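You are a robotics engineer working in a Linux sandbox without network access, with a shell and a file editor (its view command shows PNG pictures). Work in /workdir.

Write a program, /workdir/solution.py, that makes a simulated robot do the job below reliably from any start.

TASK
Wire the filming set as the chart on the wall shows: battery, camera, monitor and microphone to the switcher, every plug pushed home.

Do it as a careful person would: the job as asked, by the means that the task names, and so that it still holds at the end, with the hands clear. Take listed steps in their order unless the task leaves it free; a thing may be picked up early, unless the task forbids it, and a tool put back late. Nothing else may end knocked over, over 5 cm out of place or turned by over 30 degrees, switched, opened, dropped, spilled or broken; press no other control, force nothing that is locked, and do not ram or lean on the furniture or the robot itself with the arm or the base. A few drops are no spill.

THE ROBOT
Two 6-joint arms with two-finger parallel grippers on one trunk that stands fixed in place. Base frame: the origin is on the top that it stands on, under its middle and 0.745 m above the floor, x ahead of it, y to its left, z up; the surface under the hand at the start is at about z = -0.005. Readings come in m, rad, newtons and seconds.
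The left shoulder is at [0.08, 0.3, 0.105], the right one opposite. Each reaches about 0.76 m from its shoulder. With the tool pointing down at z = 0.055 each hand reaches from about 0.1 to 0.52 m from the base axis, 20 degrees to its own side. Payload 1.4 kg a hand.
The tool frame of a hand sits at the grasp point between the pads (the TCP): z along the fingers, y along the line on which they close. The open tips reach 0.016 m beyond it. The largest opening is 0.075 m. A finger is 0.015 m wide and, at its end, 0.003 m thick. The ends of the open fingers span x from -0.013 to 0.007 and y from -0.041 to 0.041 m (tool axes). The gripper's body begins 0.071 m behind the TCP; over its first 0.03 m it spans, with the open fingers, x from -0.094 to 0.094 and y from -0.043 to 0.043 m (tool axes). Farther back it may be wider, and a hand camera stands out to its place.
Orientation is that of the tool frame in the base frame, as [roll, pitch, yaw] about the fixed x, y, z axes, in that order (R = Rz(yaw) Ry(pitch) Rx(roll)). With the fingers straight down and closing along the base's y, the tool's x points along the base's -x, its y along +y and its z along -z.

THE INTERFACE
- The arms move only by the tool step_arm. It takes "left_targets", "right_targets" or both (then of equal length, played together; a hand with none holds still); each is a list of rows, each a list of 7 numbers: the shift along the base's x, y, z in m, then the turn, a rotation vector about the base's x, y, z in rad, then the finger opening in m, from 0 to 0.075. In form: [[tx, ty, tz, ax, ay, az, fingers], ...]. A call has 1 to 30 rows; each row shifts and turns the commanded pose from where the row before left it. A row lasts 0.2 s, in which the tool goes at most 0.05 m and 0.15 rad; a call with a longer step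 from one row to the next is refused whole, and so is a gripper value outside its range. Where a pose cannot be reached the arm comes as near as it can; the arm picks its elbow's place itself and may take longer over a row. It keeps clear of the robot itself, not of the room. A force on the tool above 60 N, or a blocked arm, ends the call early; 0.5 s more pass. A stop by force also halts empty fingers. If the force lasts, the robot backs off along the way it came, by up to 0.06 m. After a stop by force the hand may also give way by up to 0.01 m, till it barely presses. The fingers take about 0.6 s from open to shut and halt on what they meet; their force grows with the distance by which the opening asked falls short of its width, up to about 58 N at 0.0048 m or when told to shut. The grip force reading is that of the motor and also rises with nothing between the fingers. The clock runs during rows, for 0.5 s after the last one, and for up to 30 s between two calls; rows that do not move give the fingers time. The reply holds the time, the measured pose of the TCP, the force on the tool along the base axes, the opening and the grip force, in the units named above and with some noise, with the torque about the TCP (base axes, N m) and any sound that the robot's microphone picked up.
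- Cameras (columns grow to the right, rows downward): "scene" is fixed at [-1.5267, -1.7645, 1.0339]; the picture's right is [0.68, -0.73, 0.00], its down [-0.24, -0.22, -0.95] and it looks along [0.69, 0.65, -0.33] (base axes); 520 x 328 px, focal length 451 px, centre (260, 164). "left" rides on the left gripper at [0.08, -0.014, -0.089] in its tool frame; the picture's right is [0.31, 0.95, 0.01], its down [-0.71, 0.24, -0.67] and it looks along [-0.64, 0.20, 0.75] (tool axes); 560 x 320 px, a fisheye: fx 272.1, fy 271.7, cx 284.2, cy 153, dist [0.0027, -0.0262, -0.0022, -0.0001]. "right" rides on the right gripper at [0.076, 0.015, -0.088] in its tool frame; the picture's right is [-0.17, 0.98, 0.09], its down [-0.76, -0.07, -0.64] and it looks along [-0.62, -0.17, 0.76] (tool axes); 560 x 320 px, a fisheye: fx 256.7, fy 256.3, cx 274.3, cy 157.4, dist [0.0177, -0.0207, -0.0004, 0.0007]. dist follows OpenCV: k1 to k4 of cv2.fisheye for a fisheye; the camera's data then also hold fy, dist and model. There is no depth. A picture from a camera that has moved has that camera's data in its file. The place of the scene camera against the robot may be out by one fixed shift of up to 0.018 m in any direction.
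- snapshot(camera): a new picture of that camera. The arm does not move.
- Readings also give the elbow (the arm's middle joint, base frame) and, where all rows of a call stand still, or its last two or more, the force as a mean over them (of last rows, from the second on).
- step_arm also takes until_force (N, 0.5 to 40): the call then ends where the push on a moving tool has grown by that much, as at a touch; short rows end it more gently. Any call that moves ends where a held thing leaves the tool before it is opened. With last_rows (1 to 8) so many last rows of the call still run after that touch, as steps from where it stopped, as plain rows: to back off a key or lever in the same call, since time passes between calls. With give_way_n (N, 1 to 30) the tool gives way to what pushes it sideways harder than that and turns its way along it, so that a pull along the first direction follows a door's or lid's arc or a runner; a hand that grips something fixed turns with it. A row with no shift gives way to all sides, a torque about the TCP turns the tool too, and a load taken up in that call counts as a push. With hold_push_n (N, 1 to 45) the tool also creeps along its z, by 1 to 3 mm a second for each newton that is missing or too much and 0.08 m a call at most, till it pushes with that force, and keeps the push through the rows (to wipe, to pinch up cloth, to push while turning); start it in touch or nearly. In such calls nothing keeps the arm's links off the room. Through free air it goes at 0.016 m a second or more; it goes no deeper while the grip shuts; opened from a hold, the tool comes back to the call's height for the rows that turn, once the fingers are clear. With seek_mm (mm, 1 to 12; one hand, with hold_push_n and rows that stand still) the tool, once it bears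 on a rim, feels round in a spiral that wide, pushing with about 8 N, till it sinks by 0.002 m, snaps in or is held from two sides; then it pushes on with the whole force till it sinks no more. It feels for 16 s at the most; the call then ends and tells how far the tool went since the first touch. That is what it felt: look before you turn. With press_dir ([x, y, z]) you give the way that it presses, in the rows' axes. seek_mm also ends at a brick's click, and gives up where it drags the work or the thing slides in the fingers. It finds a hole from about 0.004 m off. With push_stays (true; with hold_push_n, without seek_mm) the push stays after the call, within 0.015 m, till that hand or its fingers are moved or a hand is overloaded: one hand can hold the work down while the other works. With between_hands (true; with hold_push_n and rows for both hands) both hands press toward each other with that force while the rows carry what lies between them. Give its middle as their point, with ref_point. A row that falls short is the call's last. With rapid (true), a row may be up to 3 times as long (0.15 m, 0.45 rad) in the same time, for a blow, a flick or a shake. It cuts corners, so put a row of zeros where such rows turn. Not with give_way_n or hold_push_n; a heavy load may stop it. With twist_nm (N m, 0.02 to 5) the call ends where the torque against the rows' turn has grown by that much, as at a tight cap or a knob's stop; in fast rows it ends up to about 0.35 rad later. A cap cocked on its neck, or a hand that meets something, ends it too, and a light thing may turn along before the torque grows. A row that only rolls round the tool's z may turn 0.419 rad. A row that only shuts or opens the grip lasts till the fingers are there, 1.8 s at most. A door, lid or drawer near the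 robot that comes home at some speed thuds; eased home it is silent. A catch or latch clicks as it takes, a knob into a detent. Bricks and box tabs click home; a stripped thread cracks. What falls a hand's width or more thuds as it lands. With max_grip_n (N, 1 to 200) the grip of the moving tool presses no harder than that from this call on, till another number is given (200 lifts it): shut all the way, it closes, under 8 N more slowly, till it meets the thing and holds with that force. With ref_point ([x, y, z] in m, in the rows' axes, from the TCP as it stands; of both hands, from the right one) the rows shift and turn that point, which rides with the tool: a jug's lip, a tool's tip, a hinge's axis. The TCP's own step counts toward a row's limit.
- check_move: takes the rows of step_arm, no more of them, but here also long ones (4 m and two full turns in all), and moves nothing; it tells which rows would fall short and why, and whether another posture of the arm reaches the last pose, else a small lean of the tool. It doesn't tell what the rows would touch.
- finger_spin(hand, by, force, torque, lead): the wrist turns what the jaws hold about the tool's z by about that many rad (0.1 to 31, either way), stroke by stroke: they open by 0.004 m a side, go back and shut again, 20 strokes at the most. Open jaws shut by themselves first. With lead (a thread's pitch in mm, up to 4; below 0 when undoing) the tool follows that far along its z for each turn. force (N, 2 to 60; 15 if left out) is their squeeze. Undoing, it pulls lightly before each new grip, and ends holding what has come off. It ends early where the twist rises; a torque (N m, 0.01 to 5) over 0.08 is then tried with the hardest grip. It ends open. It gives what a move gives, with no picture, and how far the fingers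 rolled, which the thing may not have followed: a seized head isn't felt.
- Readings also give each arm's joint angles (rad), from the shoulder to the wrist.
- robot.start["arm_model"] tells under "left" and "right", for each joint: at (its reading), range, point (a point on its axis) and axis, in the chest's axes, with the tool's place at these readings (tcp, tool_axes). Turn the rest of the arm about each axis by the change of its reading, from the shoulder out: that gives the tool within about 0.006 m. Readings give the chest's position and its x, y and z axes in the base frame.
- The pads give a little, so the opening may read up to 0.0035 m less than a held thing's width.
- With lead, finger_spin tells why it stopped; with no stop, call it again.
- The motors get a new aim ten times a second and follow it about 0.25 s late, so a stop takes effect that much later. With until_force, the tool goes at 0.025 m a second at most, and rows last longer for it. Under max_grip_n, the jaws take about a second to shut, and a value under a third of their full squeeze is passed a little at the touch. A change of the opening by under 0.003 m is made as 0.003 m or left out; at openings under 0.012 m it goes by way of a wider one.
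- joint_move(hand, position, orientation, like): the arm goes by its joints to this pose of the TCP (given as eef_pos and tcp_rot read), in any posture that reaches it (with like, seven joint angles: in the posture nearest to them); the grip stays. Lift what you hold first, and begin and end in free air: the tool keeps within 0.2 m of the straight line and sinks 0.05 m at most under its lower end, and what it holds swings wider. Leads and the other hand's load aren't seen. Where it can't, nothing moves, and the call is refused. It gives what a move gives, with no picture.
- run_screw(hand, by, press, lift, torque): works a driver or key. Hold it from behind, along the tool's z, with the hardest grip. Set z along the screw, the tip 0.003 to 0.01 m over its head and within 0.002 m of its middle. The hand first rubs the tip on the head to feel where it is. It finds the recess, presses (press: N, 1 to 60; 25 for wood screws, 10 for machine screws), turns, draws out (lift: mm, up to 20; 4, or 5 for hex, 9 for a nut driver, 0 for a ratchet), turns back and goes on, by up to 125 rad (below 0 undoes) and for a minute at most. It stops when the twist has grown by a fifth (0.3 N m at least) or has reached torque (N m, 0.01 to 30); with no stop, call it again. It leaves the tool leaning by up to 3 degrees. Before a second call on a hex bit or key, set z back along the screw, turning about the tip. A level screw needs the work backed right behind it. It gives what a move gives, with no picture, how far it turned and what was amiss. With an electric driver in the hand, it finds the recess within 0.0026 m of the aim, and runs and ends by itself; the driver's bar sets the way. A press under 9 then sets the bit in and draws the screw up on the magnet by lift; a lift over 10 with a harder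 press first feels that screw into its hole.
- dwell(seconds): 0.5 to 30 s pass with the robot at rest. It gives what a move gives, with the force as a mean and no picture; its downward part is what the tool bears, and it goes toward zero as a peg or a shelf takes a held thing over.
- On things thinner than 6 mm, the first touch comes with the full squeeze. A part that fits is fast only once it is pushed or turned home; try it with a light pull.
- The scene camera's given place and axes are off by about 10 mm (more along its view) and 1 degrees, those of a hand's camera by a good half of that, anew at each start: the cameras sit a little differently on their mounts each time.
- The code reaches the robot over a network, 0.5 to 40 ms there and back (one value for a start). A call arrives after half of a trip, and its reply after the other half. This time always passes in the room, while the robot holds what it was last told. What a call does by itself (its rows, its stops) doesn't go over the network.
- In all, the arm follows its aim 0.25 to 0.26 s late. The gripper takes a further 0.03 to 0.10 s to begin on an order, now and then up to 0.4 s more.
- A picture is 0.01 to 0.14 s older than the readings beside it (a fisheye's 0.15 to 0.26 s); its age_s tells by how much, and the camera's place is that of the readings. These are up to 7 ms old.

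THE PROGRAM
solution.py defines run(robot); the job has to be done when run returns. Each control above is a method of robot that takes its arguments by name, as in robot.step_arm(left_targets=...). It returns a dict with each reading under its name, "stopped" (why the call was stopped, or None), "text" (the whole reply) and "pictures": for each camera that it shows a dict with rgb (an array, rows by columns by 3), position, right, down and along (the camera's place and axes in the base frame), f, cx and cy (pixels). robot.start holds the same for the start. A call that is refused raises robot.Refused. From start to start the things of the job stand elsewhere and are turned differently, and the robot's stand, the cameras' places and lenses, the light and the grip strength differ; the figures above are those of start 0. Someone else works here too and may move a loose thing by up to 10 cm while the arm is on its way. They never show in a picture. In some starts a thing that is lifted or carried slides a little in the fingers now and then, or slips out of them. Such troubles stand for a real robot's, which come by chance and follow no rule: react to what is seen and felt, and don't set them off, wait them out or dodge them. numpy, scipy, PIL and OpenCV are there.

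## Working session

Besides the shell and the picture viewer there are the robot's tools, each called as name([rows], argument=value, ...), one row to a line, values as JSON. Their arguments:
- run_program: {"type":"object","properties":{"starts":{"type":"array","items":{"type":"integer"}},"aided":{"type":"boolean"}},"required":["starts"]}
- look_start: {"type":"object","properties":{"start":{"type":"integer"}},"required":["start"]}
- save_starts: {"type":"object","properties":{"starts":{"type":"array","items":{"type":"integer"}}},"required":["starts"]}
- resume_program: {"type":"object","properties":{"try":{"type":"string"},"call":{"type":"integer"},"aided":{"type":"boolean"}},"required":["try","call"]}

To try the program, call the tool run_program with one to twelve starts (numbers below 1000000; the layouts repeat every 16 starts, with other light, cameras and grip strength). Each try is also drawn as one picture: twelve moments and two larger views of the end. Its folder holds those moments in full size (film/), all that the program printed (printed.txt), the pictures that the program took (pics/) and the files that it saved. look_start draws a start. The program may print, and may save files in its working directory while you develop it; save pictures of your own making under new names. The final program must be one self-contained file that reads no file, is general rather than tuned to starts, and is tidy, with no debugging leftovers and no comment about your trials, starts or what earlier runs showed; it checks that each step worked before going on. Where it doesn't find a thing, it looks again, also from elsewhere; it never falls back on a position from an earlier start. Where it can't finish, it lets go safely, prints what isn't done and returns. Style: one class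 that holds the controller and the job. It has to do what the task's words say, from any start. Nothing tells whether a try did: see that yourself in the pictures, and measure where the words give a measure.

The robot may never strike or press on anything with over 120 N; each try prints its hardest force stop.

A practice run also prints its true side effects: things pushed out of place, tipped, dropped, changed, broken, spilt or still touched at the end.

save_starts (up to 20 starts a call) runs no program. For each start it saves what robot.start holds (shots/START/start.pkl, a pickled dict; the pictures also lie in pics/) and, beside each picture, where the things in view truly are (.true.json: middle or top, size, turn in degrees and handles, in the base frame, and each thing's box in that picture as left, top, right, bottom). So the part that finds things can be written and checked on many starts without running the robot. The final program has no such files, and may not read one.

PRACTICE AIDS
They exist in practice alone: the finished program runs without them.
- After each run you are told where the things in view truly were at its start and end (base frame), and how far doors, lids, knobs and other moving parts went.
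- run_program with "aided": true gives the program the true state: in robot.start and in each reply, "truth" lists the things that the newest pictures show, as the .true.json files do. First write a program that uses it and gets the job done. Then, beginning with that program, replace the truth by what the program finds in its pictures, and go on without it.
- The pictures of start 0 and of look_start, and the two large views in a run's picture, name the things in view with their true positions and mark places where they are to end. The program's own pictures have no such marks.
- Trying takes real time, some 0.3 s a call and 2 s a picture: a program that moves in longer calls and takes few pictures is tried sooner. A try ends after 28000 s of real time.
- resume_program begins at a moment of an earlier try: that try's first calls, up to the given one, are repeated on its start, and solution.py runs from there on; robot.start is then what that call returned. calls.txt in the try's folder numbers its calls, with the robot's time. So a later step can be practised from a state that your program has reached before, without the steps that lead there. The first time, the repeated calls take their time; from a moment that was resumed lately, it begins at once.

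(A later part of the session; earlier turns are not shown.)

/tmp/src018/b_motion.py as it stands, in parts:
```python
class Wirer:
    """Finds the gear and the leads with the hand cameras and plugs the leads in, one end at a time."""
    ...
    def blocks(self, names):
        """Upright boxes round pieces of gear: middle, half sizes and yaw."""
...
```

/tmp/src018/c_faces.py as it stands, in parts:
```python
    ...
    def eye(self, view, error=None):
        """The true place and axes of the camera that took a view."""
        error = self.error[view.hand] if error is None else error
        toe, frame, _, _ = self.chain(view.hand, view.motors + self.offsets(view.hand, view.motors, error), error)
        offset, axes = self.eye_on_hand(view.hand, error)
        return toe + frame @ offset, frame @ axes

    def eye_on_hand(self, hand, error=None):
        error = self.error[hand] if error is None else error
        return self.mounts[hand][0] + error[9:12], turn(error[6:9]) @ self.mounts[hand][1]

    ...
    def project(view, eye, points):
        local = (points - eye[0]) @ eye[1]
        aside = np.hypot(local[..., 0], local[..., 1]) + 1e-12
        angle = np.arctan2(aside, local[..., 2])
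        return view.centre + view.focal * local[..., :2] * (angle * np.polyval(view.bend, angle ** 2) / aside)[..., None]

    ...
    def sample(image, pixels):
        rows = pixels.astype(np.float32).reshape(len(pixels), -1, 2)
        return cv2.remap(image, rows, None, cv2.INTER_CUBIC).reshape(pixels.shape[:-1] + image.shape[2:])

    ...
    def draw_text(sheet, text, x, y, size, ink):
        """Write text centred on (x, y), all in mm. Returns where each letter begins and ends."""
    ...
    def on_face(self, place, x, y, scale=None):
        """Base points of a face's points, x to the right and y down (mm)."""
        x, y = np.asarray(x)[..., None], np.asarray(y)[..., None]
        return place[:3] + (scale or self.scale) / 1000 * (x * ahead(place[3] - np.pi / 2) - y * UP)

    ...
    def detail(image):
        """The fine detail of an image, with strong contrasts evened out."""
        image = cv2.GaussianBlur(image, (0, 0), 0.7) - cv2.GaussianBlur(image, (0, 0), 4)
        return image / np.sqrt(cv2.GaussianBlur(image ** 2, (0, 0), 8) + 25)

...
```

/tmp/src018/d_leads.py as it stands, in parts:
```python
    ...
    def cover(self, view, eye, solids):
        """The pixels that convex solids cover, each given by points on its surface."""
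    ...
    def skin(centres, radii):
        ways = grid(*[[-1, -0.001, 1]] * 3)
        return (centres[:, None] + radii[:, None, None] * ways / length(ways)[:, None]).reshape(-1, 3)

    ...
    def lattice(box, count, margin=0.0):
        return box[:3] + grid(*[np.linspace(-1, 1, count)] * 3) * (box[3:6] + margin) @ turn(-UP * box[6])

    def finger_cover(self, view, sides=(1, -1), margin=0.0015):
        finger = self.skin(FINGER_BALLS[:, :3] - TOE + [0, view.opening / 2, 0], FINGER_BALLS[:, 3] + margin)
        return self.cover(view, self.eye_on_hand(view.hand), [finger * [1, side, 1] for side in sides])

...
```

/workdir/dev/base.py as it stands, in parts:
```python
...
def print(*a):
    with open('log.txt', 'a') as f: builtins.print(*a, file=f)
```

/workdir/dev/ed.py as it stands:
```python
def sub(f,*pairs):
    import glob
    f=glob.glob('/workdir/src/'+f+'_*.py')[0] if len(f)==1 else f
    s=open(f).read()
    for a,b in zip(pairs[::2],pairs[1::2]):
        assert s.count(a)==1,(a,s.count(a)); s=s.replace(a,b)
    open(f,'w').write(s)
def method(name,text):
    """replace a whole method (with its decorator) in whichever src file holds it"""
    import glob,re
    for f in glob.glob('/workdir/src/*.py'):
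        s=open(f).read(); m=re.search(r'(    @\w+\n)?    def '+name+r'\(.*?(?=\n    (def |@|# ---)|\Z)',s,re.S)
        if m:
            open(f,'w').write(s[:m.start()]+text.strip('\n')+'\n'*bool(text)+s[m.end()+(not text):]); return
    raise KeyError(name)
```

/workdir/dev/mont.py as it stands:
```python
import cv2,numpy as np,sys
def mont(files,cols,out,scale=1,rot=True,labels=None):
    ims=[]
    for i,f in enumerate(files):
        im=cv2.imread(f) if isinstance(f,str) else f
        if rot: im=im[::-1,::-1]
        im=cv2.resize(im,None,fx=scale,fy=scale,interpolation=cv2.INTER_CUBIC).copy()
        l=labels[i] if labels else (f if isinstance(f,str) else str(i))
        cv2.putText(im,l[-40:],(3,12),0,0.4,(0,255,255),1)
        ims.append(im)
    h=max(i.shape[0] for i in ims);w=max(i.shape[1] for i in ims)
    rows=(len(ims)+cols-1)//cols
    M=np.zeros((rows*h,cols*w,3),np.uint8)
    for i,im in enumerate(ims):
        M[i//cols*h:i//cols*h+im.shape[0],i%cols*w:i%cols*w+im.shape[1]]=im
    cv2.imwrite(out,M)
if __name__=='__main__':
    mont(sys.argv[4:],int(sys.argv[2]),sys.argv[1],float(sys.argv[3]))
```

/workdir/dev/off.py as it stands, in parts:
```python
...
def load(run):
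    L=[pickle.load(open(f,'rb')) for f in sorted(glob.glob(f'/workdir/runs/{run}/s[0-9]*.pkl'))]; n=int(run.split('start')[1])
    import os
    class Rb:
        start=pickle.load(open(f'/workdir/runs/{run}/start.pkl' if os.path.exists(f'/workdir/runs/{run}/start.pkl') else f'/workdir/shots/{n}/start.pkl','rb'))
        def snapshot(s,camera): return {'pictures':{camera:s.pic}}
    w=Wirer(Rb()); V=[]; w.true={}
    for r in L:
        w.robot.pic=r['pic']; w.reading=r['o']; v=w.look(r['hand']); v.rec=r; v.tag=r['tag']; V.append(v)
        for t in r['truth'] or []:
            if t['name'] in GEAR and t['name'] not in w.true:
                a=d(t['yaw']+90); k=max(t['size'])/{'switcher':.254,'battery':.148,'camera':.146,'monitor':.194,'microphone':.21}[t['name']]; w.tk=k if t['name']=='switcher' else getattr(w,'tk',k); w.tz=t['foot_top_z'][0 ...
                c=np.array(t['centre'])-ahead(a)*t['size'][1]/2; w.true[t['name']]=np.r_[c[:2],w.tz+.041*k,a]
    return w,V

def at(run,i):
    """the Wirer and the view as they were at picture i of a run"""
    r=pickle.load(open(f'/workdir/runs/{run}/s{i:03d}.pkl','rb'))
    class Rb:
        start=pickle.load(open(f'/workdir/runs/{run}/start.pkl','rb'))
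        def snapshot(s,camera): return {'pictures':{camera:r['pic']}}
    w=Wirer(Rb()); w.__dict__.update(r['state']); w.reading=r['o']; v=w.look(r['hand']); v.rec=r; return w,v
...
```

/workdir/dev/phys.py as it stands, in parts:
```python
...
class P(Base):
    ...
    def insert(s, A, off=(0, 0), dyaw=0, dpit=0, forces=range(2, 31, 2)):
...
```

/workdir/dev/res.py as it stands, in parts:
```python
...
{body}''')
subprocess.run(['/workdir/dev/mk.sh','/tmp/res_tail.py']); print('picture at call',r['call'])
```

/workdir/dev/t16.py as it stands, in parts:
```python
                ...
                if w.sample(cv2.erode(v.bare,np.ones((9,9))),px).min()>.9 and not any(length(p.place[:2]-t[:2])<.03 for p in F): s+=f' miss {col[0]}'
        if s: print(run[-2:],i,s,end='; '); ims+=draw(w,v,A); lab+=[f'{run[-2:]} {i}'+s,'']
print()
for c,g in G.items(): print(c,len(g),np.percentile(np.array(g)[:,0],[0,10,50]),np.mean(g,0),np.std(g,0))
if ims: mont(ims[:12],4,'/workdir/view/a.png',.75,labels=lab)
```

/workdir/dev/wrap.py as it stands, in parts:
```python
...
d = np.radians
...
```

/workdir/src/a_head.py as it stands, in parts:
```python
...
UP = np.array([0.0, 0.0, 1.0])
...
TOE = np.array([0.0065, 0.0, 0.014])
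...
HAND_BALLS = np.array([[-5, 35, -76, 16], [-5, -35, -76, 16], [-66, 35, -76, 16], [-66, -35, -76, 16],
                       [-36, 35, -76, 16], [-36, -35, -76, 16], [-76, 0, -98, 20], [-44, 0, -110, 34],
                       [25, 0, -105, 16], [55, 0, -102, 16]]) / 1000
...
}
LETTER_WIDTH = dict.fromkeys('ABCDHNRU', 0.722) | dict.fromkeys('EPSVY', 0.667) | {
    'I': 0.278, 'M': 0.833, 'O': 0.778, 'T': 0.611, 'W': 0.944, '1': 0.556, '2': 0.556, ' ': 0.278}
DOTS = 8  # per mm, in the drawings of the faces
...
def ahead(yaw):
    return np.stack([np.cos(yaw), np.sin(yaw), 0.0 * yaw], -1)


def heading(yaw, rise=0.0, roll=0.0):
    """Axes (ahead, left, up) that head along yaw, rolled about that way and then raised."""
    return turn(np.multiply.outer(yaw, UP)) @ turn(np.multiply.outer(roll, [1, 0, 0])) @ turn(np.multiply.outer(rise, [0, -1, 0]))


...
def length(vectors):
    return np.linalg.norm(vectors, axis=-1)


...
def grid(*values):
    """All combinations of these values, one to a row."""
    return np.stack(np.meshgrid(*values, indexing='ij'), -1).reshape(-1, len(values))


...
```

resume_program(try="019_start3", call=278, aided=true)

```text
start 3: the program ran to its end; ended at 473 s after 39 calls; force stops 0; side effects: gear yellow lead b is still touched; picture: runs/020_start3/film.png
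truly, at the start (base frame, m): yellow lead middle [0.238, 0.065, -0.006]; yellow plug middle [0.207, 0.288, -0.002], turned 32.0 degrees; yellow plug middle [0.232, -0.166, -0.002], turned 180.0 degrees; red lead middle [0.258, 0.171, -0.006]; red plug middle [0.254, 0.392, -0.002], turned 1.0 degrees; red plug middle [0.262, -0.05, -0.002], turned -179.0 degrees; white lead middle [0.334, -0.067, -0.006]; white plug middle [0.311, 0.15, -0.002], turned 21.0 degrees; white plug middle [0.311, -0.286, -0.002], turned 174.0 degrees; blue lead middle [0.377, 0.032, -0.006]; blue plug middle [0.359, 0.251, -0.002], turned 3.0 degrees; blue plug middle [0.396, -0.188, -0.002], turned -173.0 degrees; camera middle [0.471, 0.242, 0.065], turned -87.0 degrees; monitor middle [0.498, -0.175, 0.089], turned -86.0 degrees; microphone middle [0.464, -0.351, 0.097], turned -82.0 degrees; battery middle [0.4, 0.395, 0.066], turned -103.0 degrees
truly, at the end (base frame, m): yellow lead middle [0.279, -0.233, 0.004]; yellow plug middle [0.229, -0.022, -0.002], turned 11.0 degrees; yellow plug middle [0.439, -0.343, 0.033], turned -82.0 degrees; red lead middle [0.3, 0.124, 0.009]; red plug middle [0.396, 0.236, 0.032], turned -85.0 degrees; red plug middle [0.408, 0.062, 0.033], turned -83.0 degrees; white lead middle [0.331, -0.068, -0.006]; white plug middle [0.31, 0.15, -0.002], turned 16.0 degrees; white plug middle [0.302, -0.285, -0.002], turned 169.0 degrees; blue lead middle [0.318, -0.071, 0.009]; blue plug middle [0.411, 0.022, 0.033], turned -87.0 degrees; blue plug middle [0.426, -0.18, 0.032], turned -86.0 degrees; microphone middle [0.507, -0.334, 0.097], turned -82.0 degrees; monitor middle [0.503, -0.174, 0.089], turned -86.0 degrees; battery middle [0.4, 0.395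, 0.066], turned -103.0 degrees; small fountain tier middle [0.3, 0.583, 0.006], turned -39.0 degrees
```

```bash
cd /workdir; cat runs/$(ls runs | tail -1)/log.txt | cut -c1-220
```

```text
    push [18.3 0.7 0.9]<2 1>  16[39.7 1.6 1.7][19.2 0.3 -0.3]<1 -1>F[-16 2 -1]
6 [-1.6 0.2 1.2] [18.2 0.4 2.1]<1 -2> [-8. -1. -1.] None ['']
12 [-0.3 1.5 1.7] [18.3 0.8 2.1]<0 -2> [-13.   1.   0.] None ['']
18 [0.7 1.2 2.1] [18.2 -0.2 1.1]<0 -2> [-18.   1.   0.] None ['']
22 [1.4 1.7 2.3] [18.2 -0.2 0.1]<0 -2> [-22.   0.   1.] None ['']
    ! 27 None stopped in row 3 (right hand): the arm was blocked; the commanded pose is now the measured ['_run_code', '<module>', 'run', 'body']
top 28 [-4.1 2.9 -0.7] [19.3 -0.1 -0.3]<1 -1> [ 2. -0. -2.] stopped in row 3 (right hand): the arm was blocked; the commanded pose is now the measured one ['']
    ! 31 None stopped in row 3 (right hand): the arm was blocked; the commanded pose is now the measured ['_run_code', '<module>', 'run', 'body']
top 32 [-0.0 3.5 -1.7] [24.4 0.3 0.3]<1 0> [-1.  0.  1.] stopped in row 3 (right hand): the arm was blocked; the commanded pose is now the measured one ['']
    ! 35 None stopped in row 3 (right hand): the arm was blocked; the commanded pose is now the measured ['_run_code', '<module>', 'run', 'body']
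top 36 [-1.1 4.1 -1.7] [25.4 0.2 -0.3]<1 -1> [-5. -0.  4.] stopped in row 3 (right hand): the arm was blocked; the commanded pose is now the measured one ['']
    ! 39 snap stopped in row 3 (right hand): the arm was blocked; the commanded pose is now the measured ['_run_code', '<module>', 'run', 'body']
top 40 [-0.5 4.8 -2.0] [27.4 0.6 -0.3]<0 -1> [-8.  1.  7.] stopped in row 3 (right hand): the arm was blocked; the commanded pose is now the measured one ['snap']
END seated 4 calls 39
```

```bash
cd /workdir; export OMP_NUM_THREADS=1; cat >> dev/off.py <<'E'
def survey_views(run,n=24,last=24):
    w,_=at(run,last); V=[at(run,i)[1] for i in range(n)]; return w,V
E
cat > dev/t18.py <<'E'
import sys; sys.path.insert(0,'/workdir/dev')
from off import *
from mont import mont
I=[]
for run in sys.argv[1:]:
    w,V=survey_views(run,23,25); sw=w.gear['switcher']; E=[w.eye(v) for v in V]
    F=[np.float32(~w.finger_cover(v,margin=.004)&~w.cover(v,e,[w.lattice(np.array(b),5,.004) for b in w.blocks(w.gear)])&~w.cover(v,w.eye_on_hand(v.hand),[w.skin(HAND_BALLS[:6,:3]-TOE,HAND_BALLS[:6,3]+.004)])&(v.rgb.max(2)>15)) for v,e in zip(V,E)]
    D=[w.detail(v.grey)*f for v,f in zip(V,F)]
    def plane(p): return np.r_[sw[:2]+p[0]*ahead(sw[3]+p[1])[:2],w.table,sw[3]+p[1]]
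    x,y=np.meshgrid(np.arange(-200,200,2.),np.arange(-330,-90,2.))
    def sc(p):
        P=w.on_face(plane(p),x,y); S=np.array([w.sample(dd,w.project(v,e,P)) for v,e,dd in zip(V,E,D)]); return (S.sum(0)**2).sum()/(S**2).sum()
    b=max(grid(np.arange(.12,.26,.01),np.arange(-.15,.16,.05)),key=sc)
    for s in (.5,.25,.12): b=max(b+s*grid([-.02,-.01,0,.01,.02],[-.05,0,.05]),key=sc)
    print(run,b[0],np.degrees(b[1]),plane(b),w.scale,sc(b))
    x,y=np.meshgrid(np.arange(-520,520,.7),np.arange(-370,15,.7)); P=w.on_face(plane(b),x,y); num=den=0
    for v,e,f in zip(V,E,F):
        px=w.project(v,e,P); wt=w.sample(cv2.erode(f,np.ones((5,5))),px).clip(0,1)/length(P-e[0])**6*((P-e[0])@e[1][:,2]>.1); num=num+w.sample(v.rgb,px)*wt[...,None]; den=den+wt
    im=np.uint8((num/(den[...,None]+1e-9)).clip(0,255))[...,::-1].copy()
    for u in range(-500,501,50): cv2.putText(im,'|%d'%u,(int((u+520)/.7)-2,548),0,.35,(0,255,0))
    for u in range(0,360,50): cv2.putText(im,'-%d'%u,(0,int((370-u)/.7)+3),0,.35,(0,255,0))
    I.append(im); cv2.imwrite(f'/tmp/wall_{run}.png',im)
mont(I,1,'/workdir/view/a.png',.9,rot=False)
E
python dev/t18.py 019_start2 019_start3 019_start11
```

```text
019_start2 0.27740000000000015 -11.08673333578143 [ 0.68 -0.05 -0.   -0.16] 0.9778282122904605 3.264718
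019_start3 0.27740000000000015 -10.026761414789405 [ 0.65  0.02 -0.01 -0.07] 0.998409604102731 1.6634707
019_start11 0.27740000000000015 -9.682986737710912 [ 0.68 -0.13 -0.01 -0.34] 0.9958655488321917 3.2670193
```

View /workdir/view/a.png

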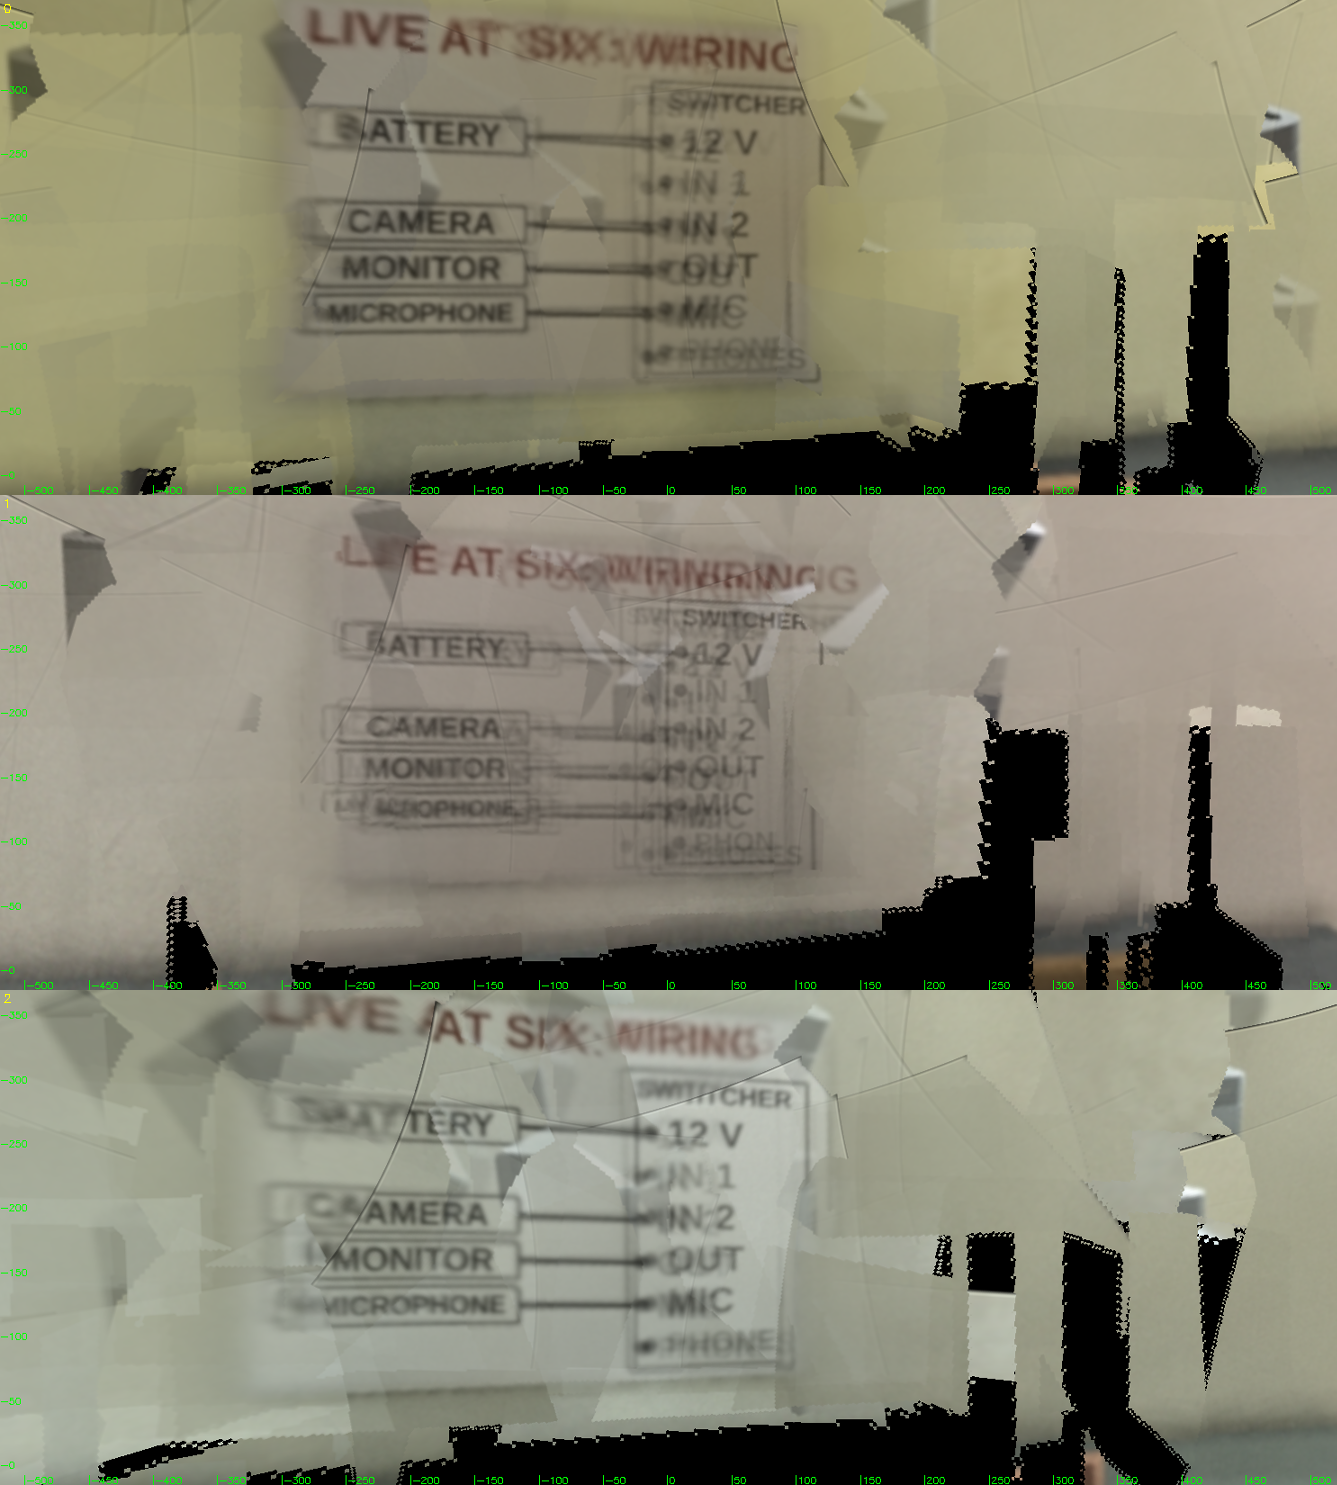

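```bash
cd /workdir; export OMP_NUM_THREADS=1; python - <<'E'
import sys; sys.path.insert(0,'dev')
from ed import *
sub('dev/t18.py',"np.arange(.12,.26,.01),np.arange(-.15,.16,.05)","np.arange(.2,.42,.01),np.arange(-.12,.13,.04)","np.arange(-200,200,2.),np.arange(-330,-90,2.)","np.arange(-300,200,3.),np.arange(-330,-90,3.)",
"""    x,y=np.meshgrid(np.arange(-520,520,.7),np.arange(-370,15,.7)); P=w.on_face(plane(b),x,y); num=den=0
    for v,e,f in zip(V,E,F):
        px=w.project(v,e,P); wt=w.sample(cv2.erode(f,np.ones((5,5))),px).clip(0,1)/length(P-e[0])**6*((P-e[0])@e[1][:,2]>.1); num=num+w.sample(v.rgb,px)*wt[...,None]; den=den+wt
    im=np.uint8((num/(den[...,None]+1e-9)).clip(0,255))[...,::-1].copy()
    for u in range(-500,501,50): cv2.putText(im,'|%d'%u,(int((u+520)/.7)-2,548),0,.35,(0,255,0))
    for u in range(0,360,50): cv2.putText(im,'-%d'%u,(0,int((370-u)/.7)+3),0,.35,(0,255,0))
    I.append(im); cv2.imwrite(f'/tmp/wall_{run}.png',im)
mont(I,1,'/workdir/view/a.png',.9,rot=False)""","""    def mos(P,F):
        num=den=0
        for v,e,f in zip(V,E,F):
            px=w.project(v,e,P); wt=w.sample(cv2.erode(f,np.ones((5,5))),px).clip(0,1)/length(P-e[0])**6*((P-e[0])@e[1][:,2]>.1); num=num+w.sample(v.rgb,px)*wt[...,None]; den=den+wt
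        return np.uint8((num/(den[...,None]+1e-9)).clip(0,255))[...,::-1].copy()
    x,y=np.meshgrid(np.arange(-350,250,.5),np.arange(-420,-20,.5)); a=mos(w.on_face(plane(b),x,y,1),F); cv2.imwrite(f'/tmp/wall_{run}.png',a)
    x,y=np.meshgrid(np.arange(-650,650,1.3),np.arange(0,400,1.3)); pl=plane(b); im=mos(w.on_face(pl,x,0*y-30,1)-ahead(pl[3])*y[...,None]/1e3,F)
    for bx in w.blocks(w.gear):
        c=(w.lattice(np.array(bx),2)-pl[:3])@heading(pl[3])*1e3; cv2.polylines(im,[cv2.convexHull(np.int32(np.c_[650-c[:,1],-c[:,0]]/1.3))],True,(0,255,255))
    for u in range(-600,601,100): cv2.putText(im,'|%d'%u,(int((u+650)/1.3)-2,10),0,.35,(0,255,0))
    for u in range(50,400,50): cv2.putText(im,'-%d'%u,(0,int(u/1.3)+3),0,.35,(0,255,0))
    a=cv2.resize(a,None,fx=im.shape[0]/800,fy=im.shape[0]/800,interpolation=cv2.INTER_AREA)
    for u in range(-300,201,100): cv2.putText(a,'|%d'%u,(int((u+350)/1.3)-2,300),0,.35,(0,255,0))
    cv2.imwrite(f'/tmp/top_{run}.png',np.hstack([im,a]))""")
E
(python dev/t18.py 019_start2 019_start3 019_start11 & python dev/t18.py 019_start0 019_start6 019_start10; wait); python -c "
import sys; sys.path.insert(0,'dev')
from mont import mont
mont(['/tmp/top_019_start%d.png'%i for i in (0,2,3,6,10,11)],1,'view/a.png',1,rot=False,labels=list('023601'))"
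```

```text
019_start2 0.3038000000000001 -1.2318592595312687 [ 0.71  0.   -0.    0.02] 0.9778282122904605 5.564523
019_start3 0.33750000000000013 -1.9194086136882567 [ 0.71  0.06 -0.01  0.07] 0.998409604102731 6.656796
019_start11 0.2950000000000001 2.291831180523295 [ 0.71 -0.07 -0.01 -0.13] 0.9958655488321917 5.425054
019_start0 0.2987000000000001 1.9480565034448012 [ 0.72 -0.05 -0.01 -0.17] 1.0288300250839826 3.1461325
019_start6 0.3125000000000001 0.3437746770784955 [ 0.74  0.04 -0.01 -0.1 ] 1.0364805433361721 3.9292364
019_start10 0.2950000000000001 0.7161972439135307 [ 0.69 -0.03 -0.   -0.06] 0.996050892345469 4.537299
```

View /workdir/view/a.png

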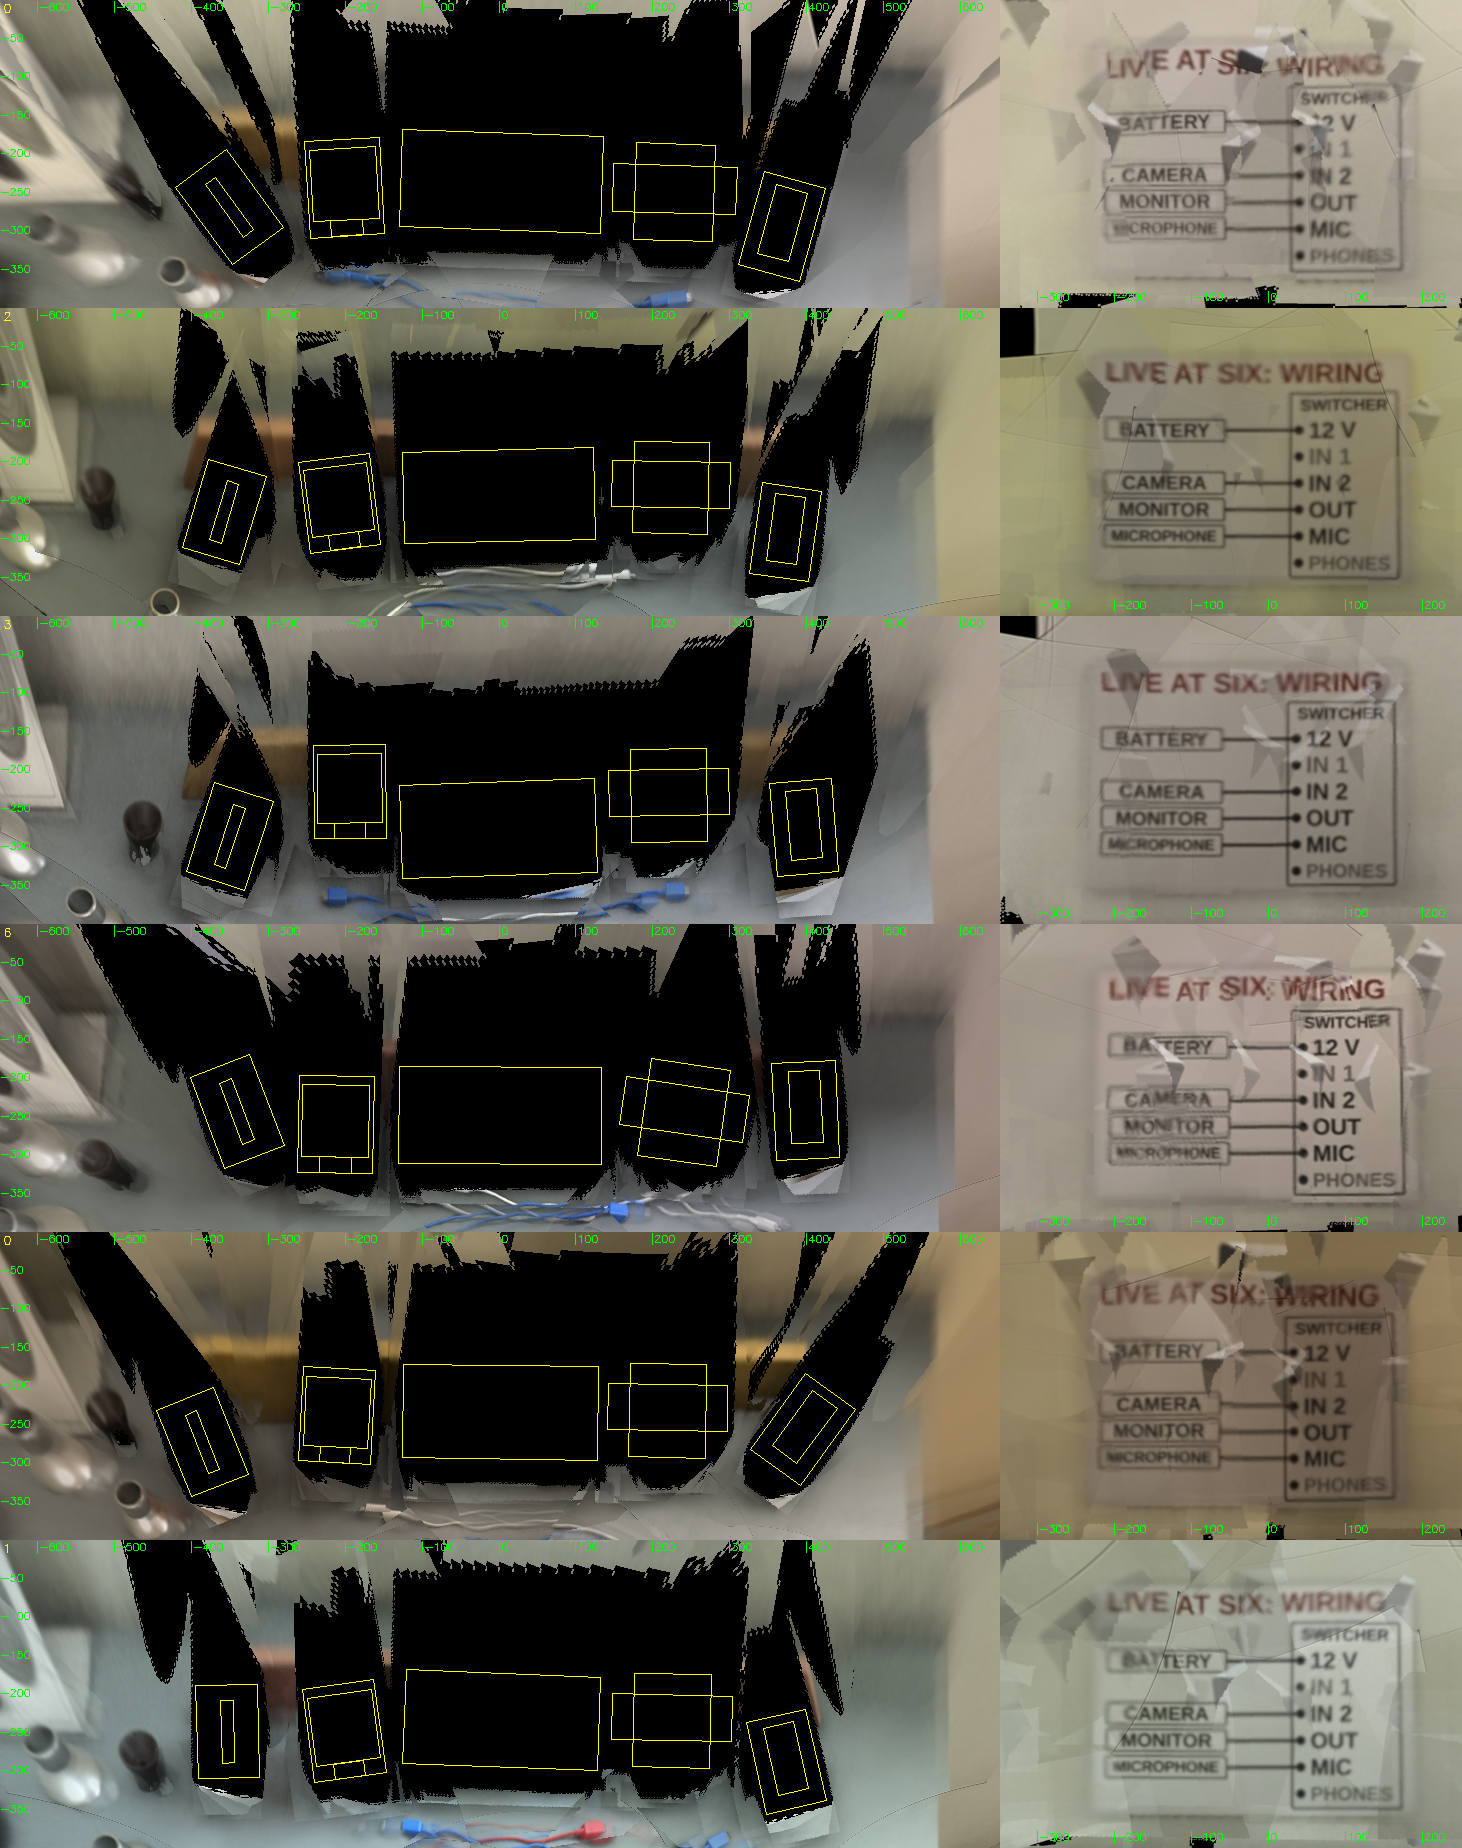

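```bash
cd /workdir; export OMP_NUM_THREADS=1; cat > dev/t19.py <<'E'
import sys; sys.path.insert(0,'/workdir/dev')
from off import *
from mont import mont
C={n:[] for n in ('battery','microphone','camera','monitor')}
for run in ['019_start%d'%i for i in (0,3,6,10,11)]:
    for i in range(26,75):
        w,v=at(run,i); e=w.eye(v); fc=np.float32(~w.finger_cover(v)&(v.rgb.max(2)>15))
        for n in C:
            g=w.gear[n]; c=g[:3]+.06*ahead(g[3])+.08*UP; r=c-e[0]; P=g[:3]+grid([.0,.06,.12],[0],[.03,.08,.11+.05*(n[0]=='m')])@heading(g[3]).T
            if r@e[1][:,2]>0 and w.sample(fc,w.project(v,e,P)).min()>.9: C[n].append((abs(r@ahead(g[3]+np.pi/2))/length(r)**1.3,run,i))
I=[];L=[]
for n in C:
    seen=[]
    for s,run,i in sorted(C[n],reverse=True):
        if run in seen or len(seen)>2: continue
        seen.append(run); w,v=at(run,i); g=w.gear[n]; x,y=np.meshgrid(np.arange(-30,150,.6),np.arange(225,0,-.6)); P=np.r_[g[:2],w.table]+(x[...,None]*ahead(g[3])+y[...,None]*UP)*w.scale/1e3
        im=np.uint8(255*(w.sample(v.rgb,w.project(v,w.eye(v),P)).clip(0,255)/255)**.7)[...,::-1].copy()
        for u in range(0,121,20): cv2.putText(im,'|%d'%u,(int((u+30)/.6)-2,262),0,.3,(0,255,0))
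        for u in range(20,221,20): cv2.putText(im,'-%d'%u,(0,int((225-u)/.6)+3),0,.3,(0,255,0)); im[int((225-u)/.6),50::33]=(0,255,0)
        I.append(im); L.append(f'{run[-2:]} {i}')
mont(I,6,'/workdir/view/a.png',1,rot=False,labels=L)
E
python dev/t19.py
```

```text
(no output)
```

View /workdir/view/a.png

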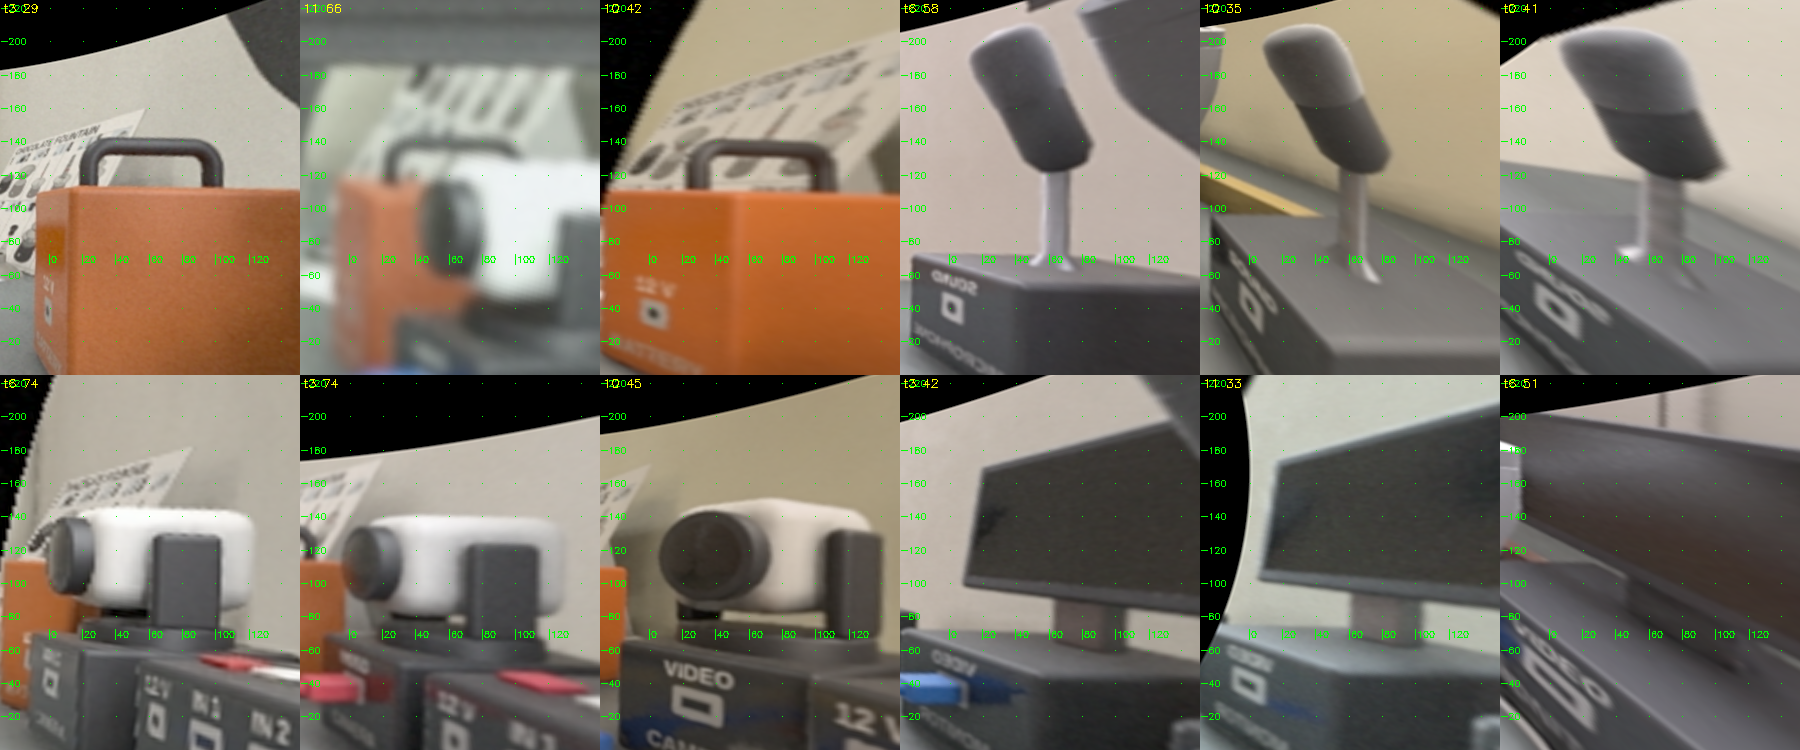

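```bash
cd /workdir; export OMP_NUM_THREADS=1; python - <<'E'
import sys; sys.path.insert(0,'dev')
from ed import *
sub('a',"dict.fromkeys('EPSVY', 0.667) | {\n    'I': 0.278,","dict.fromkeys('EPSVXY', 0.667) | {\n    'G': 0.778, 'I': 0.278, 'L': 0.611,")
E
cat > /tmp/q.py <<'E'
import sys; sys.path.insert(0,'/workdir/dev')
from off import *
for n in (2,3,11):
    im=cv2.imread(f'/tmp/wall_019_start{n}.png').min(2).astype(np.float32); im=-(im-cv2.GaussianBlur(im,(0,0),20)); out=[]
    for text,x,z in [('12 V',85,261),('LIVE AT SIX',-105,335),('WIRING',85,335),('SWITCHER',98,293),('IN 1',80,227),('IN 2',80,192),('OUT',82,158),('MIC',80,123),('PHONES',105,88),('BATTERY',-135,261),('CAMERA',-135,192),('MONITOR',-135,158),('MICROPHONE',-135,123)]:
        best=[]
        for size in np.arange(16,40,.5):
            W=int(size*sum(LETTER_WIDTH[c] for c in text)/2+3); H=int(size*.35+4); sh=np.zeros((2*H*DOTS,2*W*DOTS),np.float32); Wirer.draw_text(sh,text,W,H,size,1); sh=cv2.GaussianBlur(cv2.resize(sh,None,fx=.25,fy=.25,interpolation=cv2.INTER_AREA),(0,0),3)
            x0,y0=2*(x+350-W-14),2*(420-z-H-10); r=cv2.matchTemplate(im[y0:y0+4*H+40,x0:x0+4*W+56],sh,cv2.TM_CCOEFF_NORMED); _,s,_,(i,j)=cv2.minMaxLoc(r); best.append((round(s,2),float(size),x-14+i/2,z+10-j/2))
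        b=max(best); o=out[0] if out else None; out.append(b); print(text,b[:2],(b[2]-o[2],b[3]-o[3]) if o else b[2:],end='; ')
    print()
E
python /tmp/q.py
```

```text
12 V (0.85, 32.0) (80.5, 261.5); LIVE AT SIX (0.8, 35.5) (-191.5, 74.0); WIRING (0.9, 37.0) (1.5, 74.0); SWITCHER (0.94, 21.5) (16.5, 32.5); IN 1 (0.86, 29.0) (-2.5, -34.5); IN 2 (0.93, 30.5) (-2.0, -68.5); OUT (0.96, 30.0) (1.5, -103.5); MIC (0.94, 30.0) (-2.5, -138.0); PHONES (0.94, 25.5) (23.5, -173.0); BATTERY (0.86, 25.0) (-217.0, -0.5); CAMERA (0.91, 25.0) (-217.0, -68.5); MONITOR (0.94, 25.0) (-217.5, -103.0); MICROPHONE (0.95, 20.0) (-217.5, -137.5); 
12 V (0.82, 32.0) (76.5, 260.5); LIVE AT SIX (0.85, 35.5) (-192.5, 72.5); WIRING (0.81, 37.5) (1.5, 73.0); SWITCHER (0.88, 21.0) (16.5, 32.5); IN 1 (0.85, 28.0) (-3.0, -33.5); IN 2 (0.95, 30.0) (-1.5, -68.0); OUT (0.97, 29.5) (2.0, -102.5); MIC (0.93, 30.0) (-2.0, -136.5); PHONES (0.95, 25.0) (23.5, -171.5); BATTERY (0.88, 25.5) (-217.0, -1.0); CAMERA (0.87, 25.5) (-216.5, -69.0); MONITOR (0.93, 25.5) (-217.0, -103.5); MICROPHONE (0.91, 20.0) (-217.0, -137.5); 
12 V (0.86, 32.0) (82.5, 263.5); LIVE AT SIX (0.72, 35.0) (-192.0, 73.5); WIRING (0.86, 37.5) (0.5, 75.5); SWITCHER (0.87, 21.5) (16.0, 33.0); IN 1 (0.83, 28.0) (-3.5, -34.5); IN 2 (0.94, 30.0) (-2.5, -69.0); OUT (0.96, 30.0) (1.5, -104.0); MIC (0.93, 30.0) (-2.0, -138.0); PHONES (0.92, 25.0) (24.0, -173.0); BATTERY (0.75, 25.0) (-216.0, -1.0); CAMERA (0.88, 25.0) (-216.5, -69.0); MONITOR (0.92, 25.0) (-216.5, -103.5); MICROPHONE (0.93, 20.0) (-216.5, -138.0); 
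```

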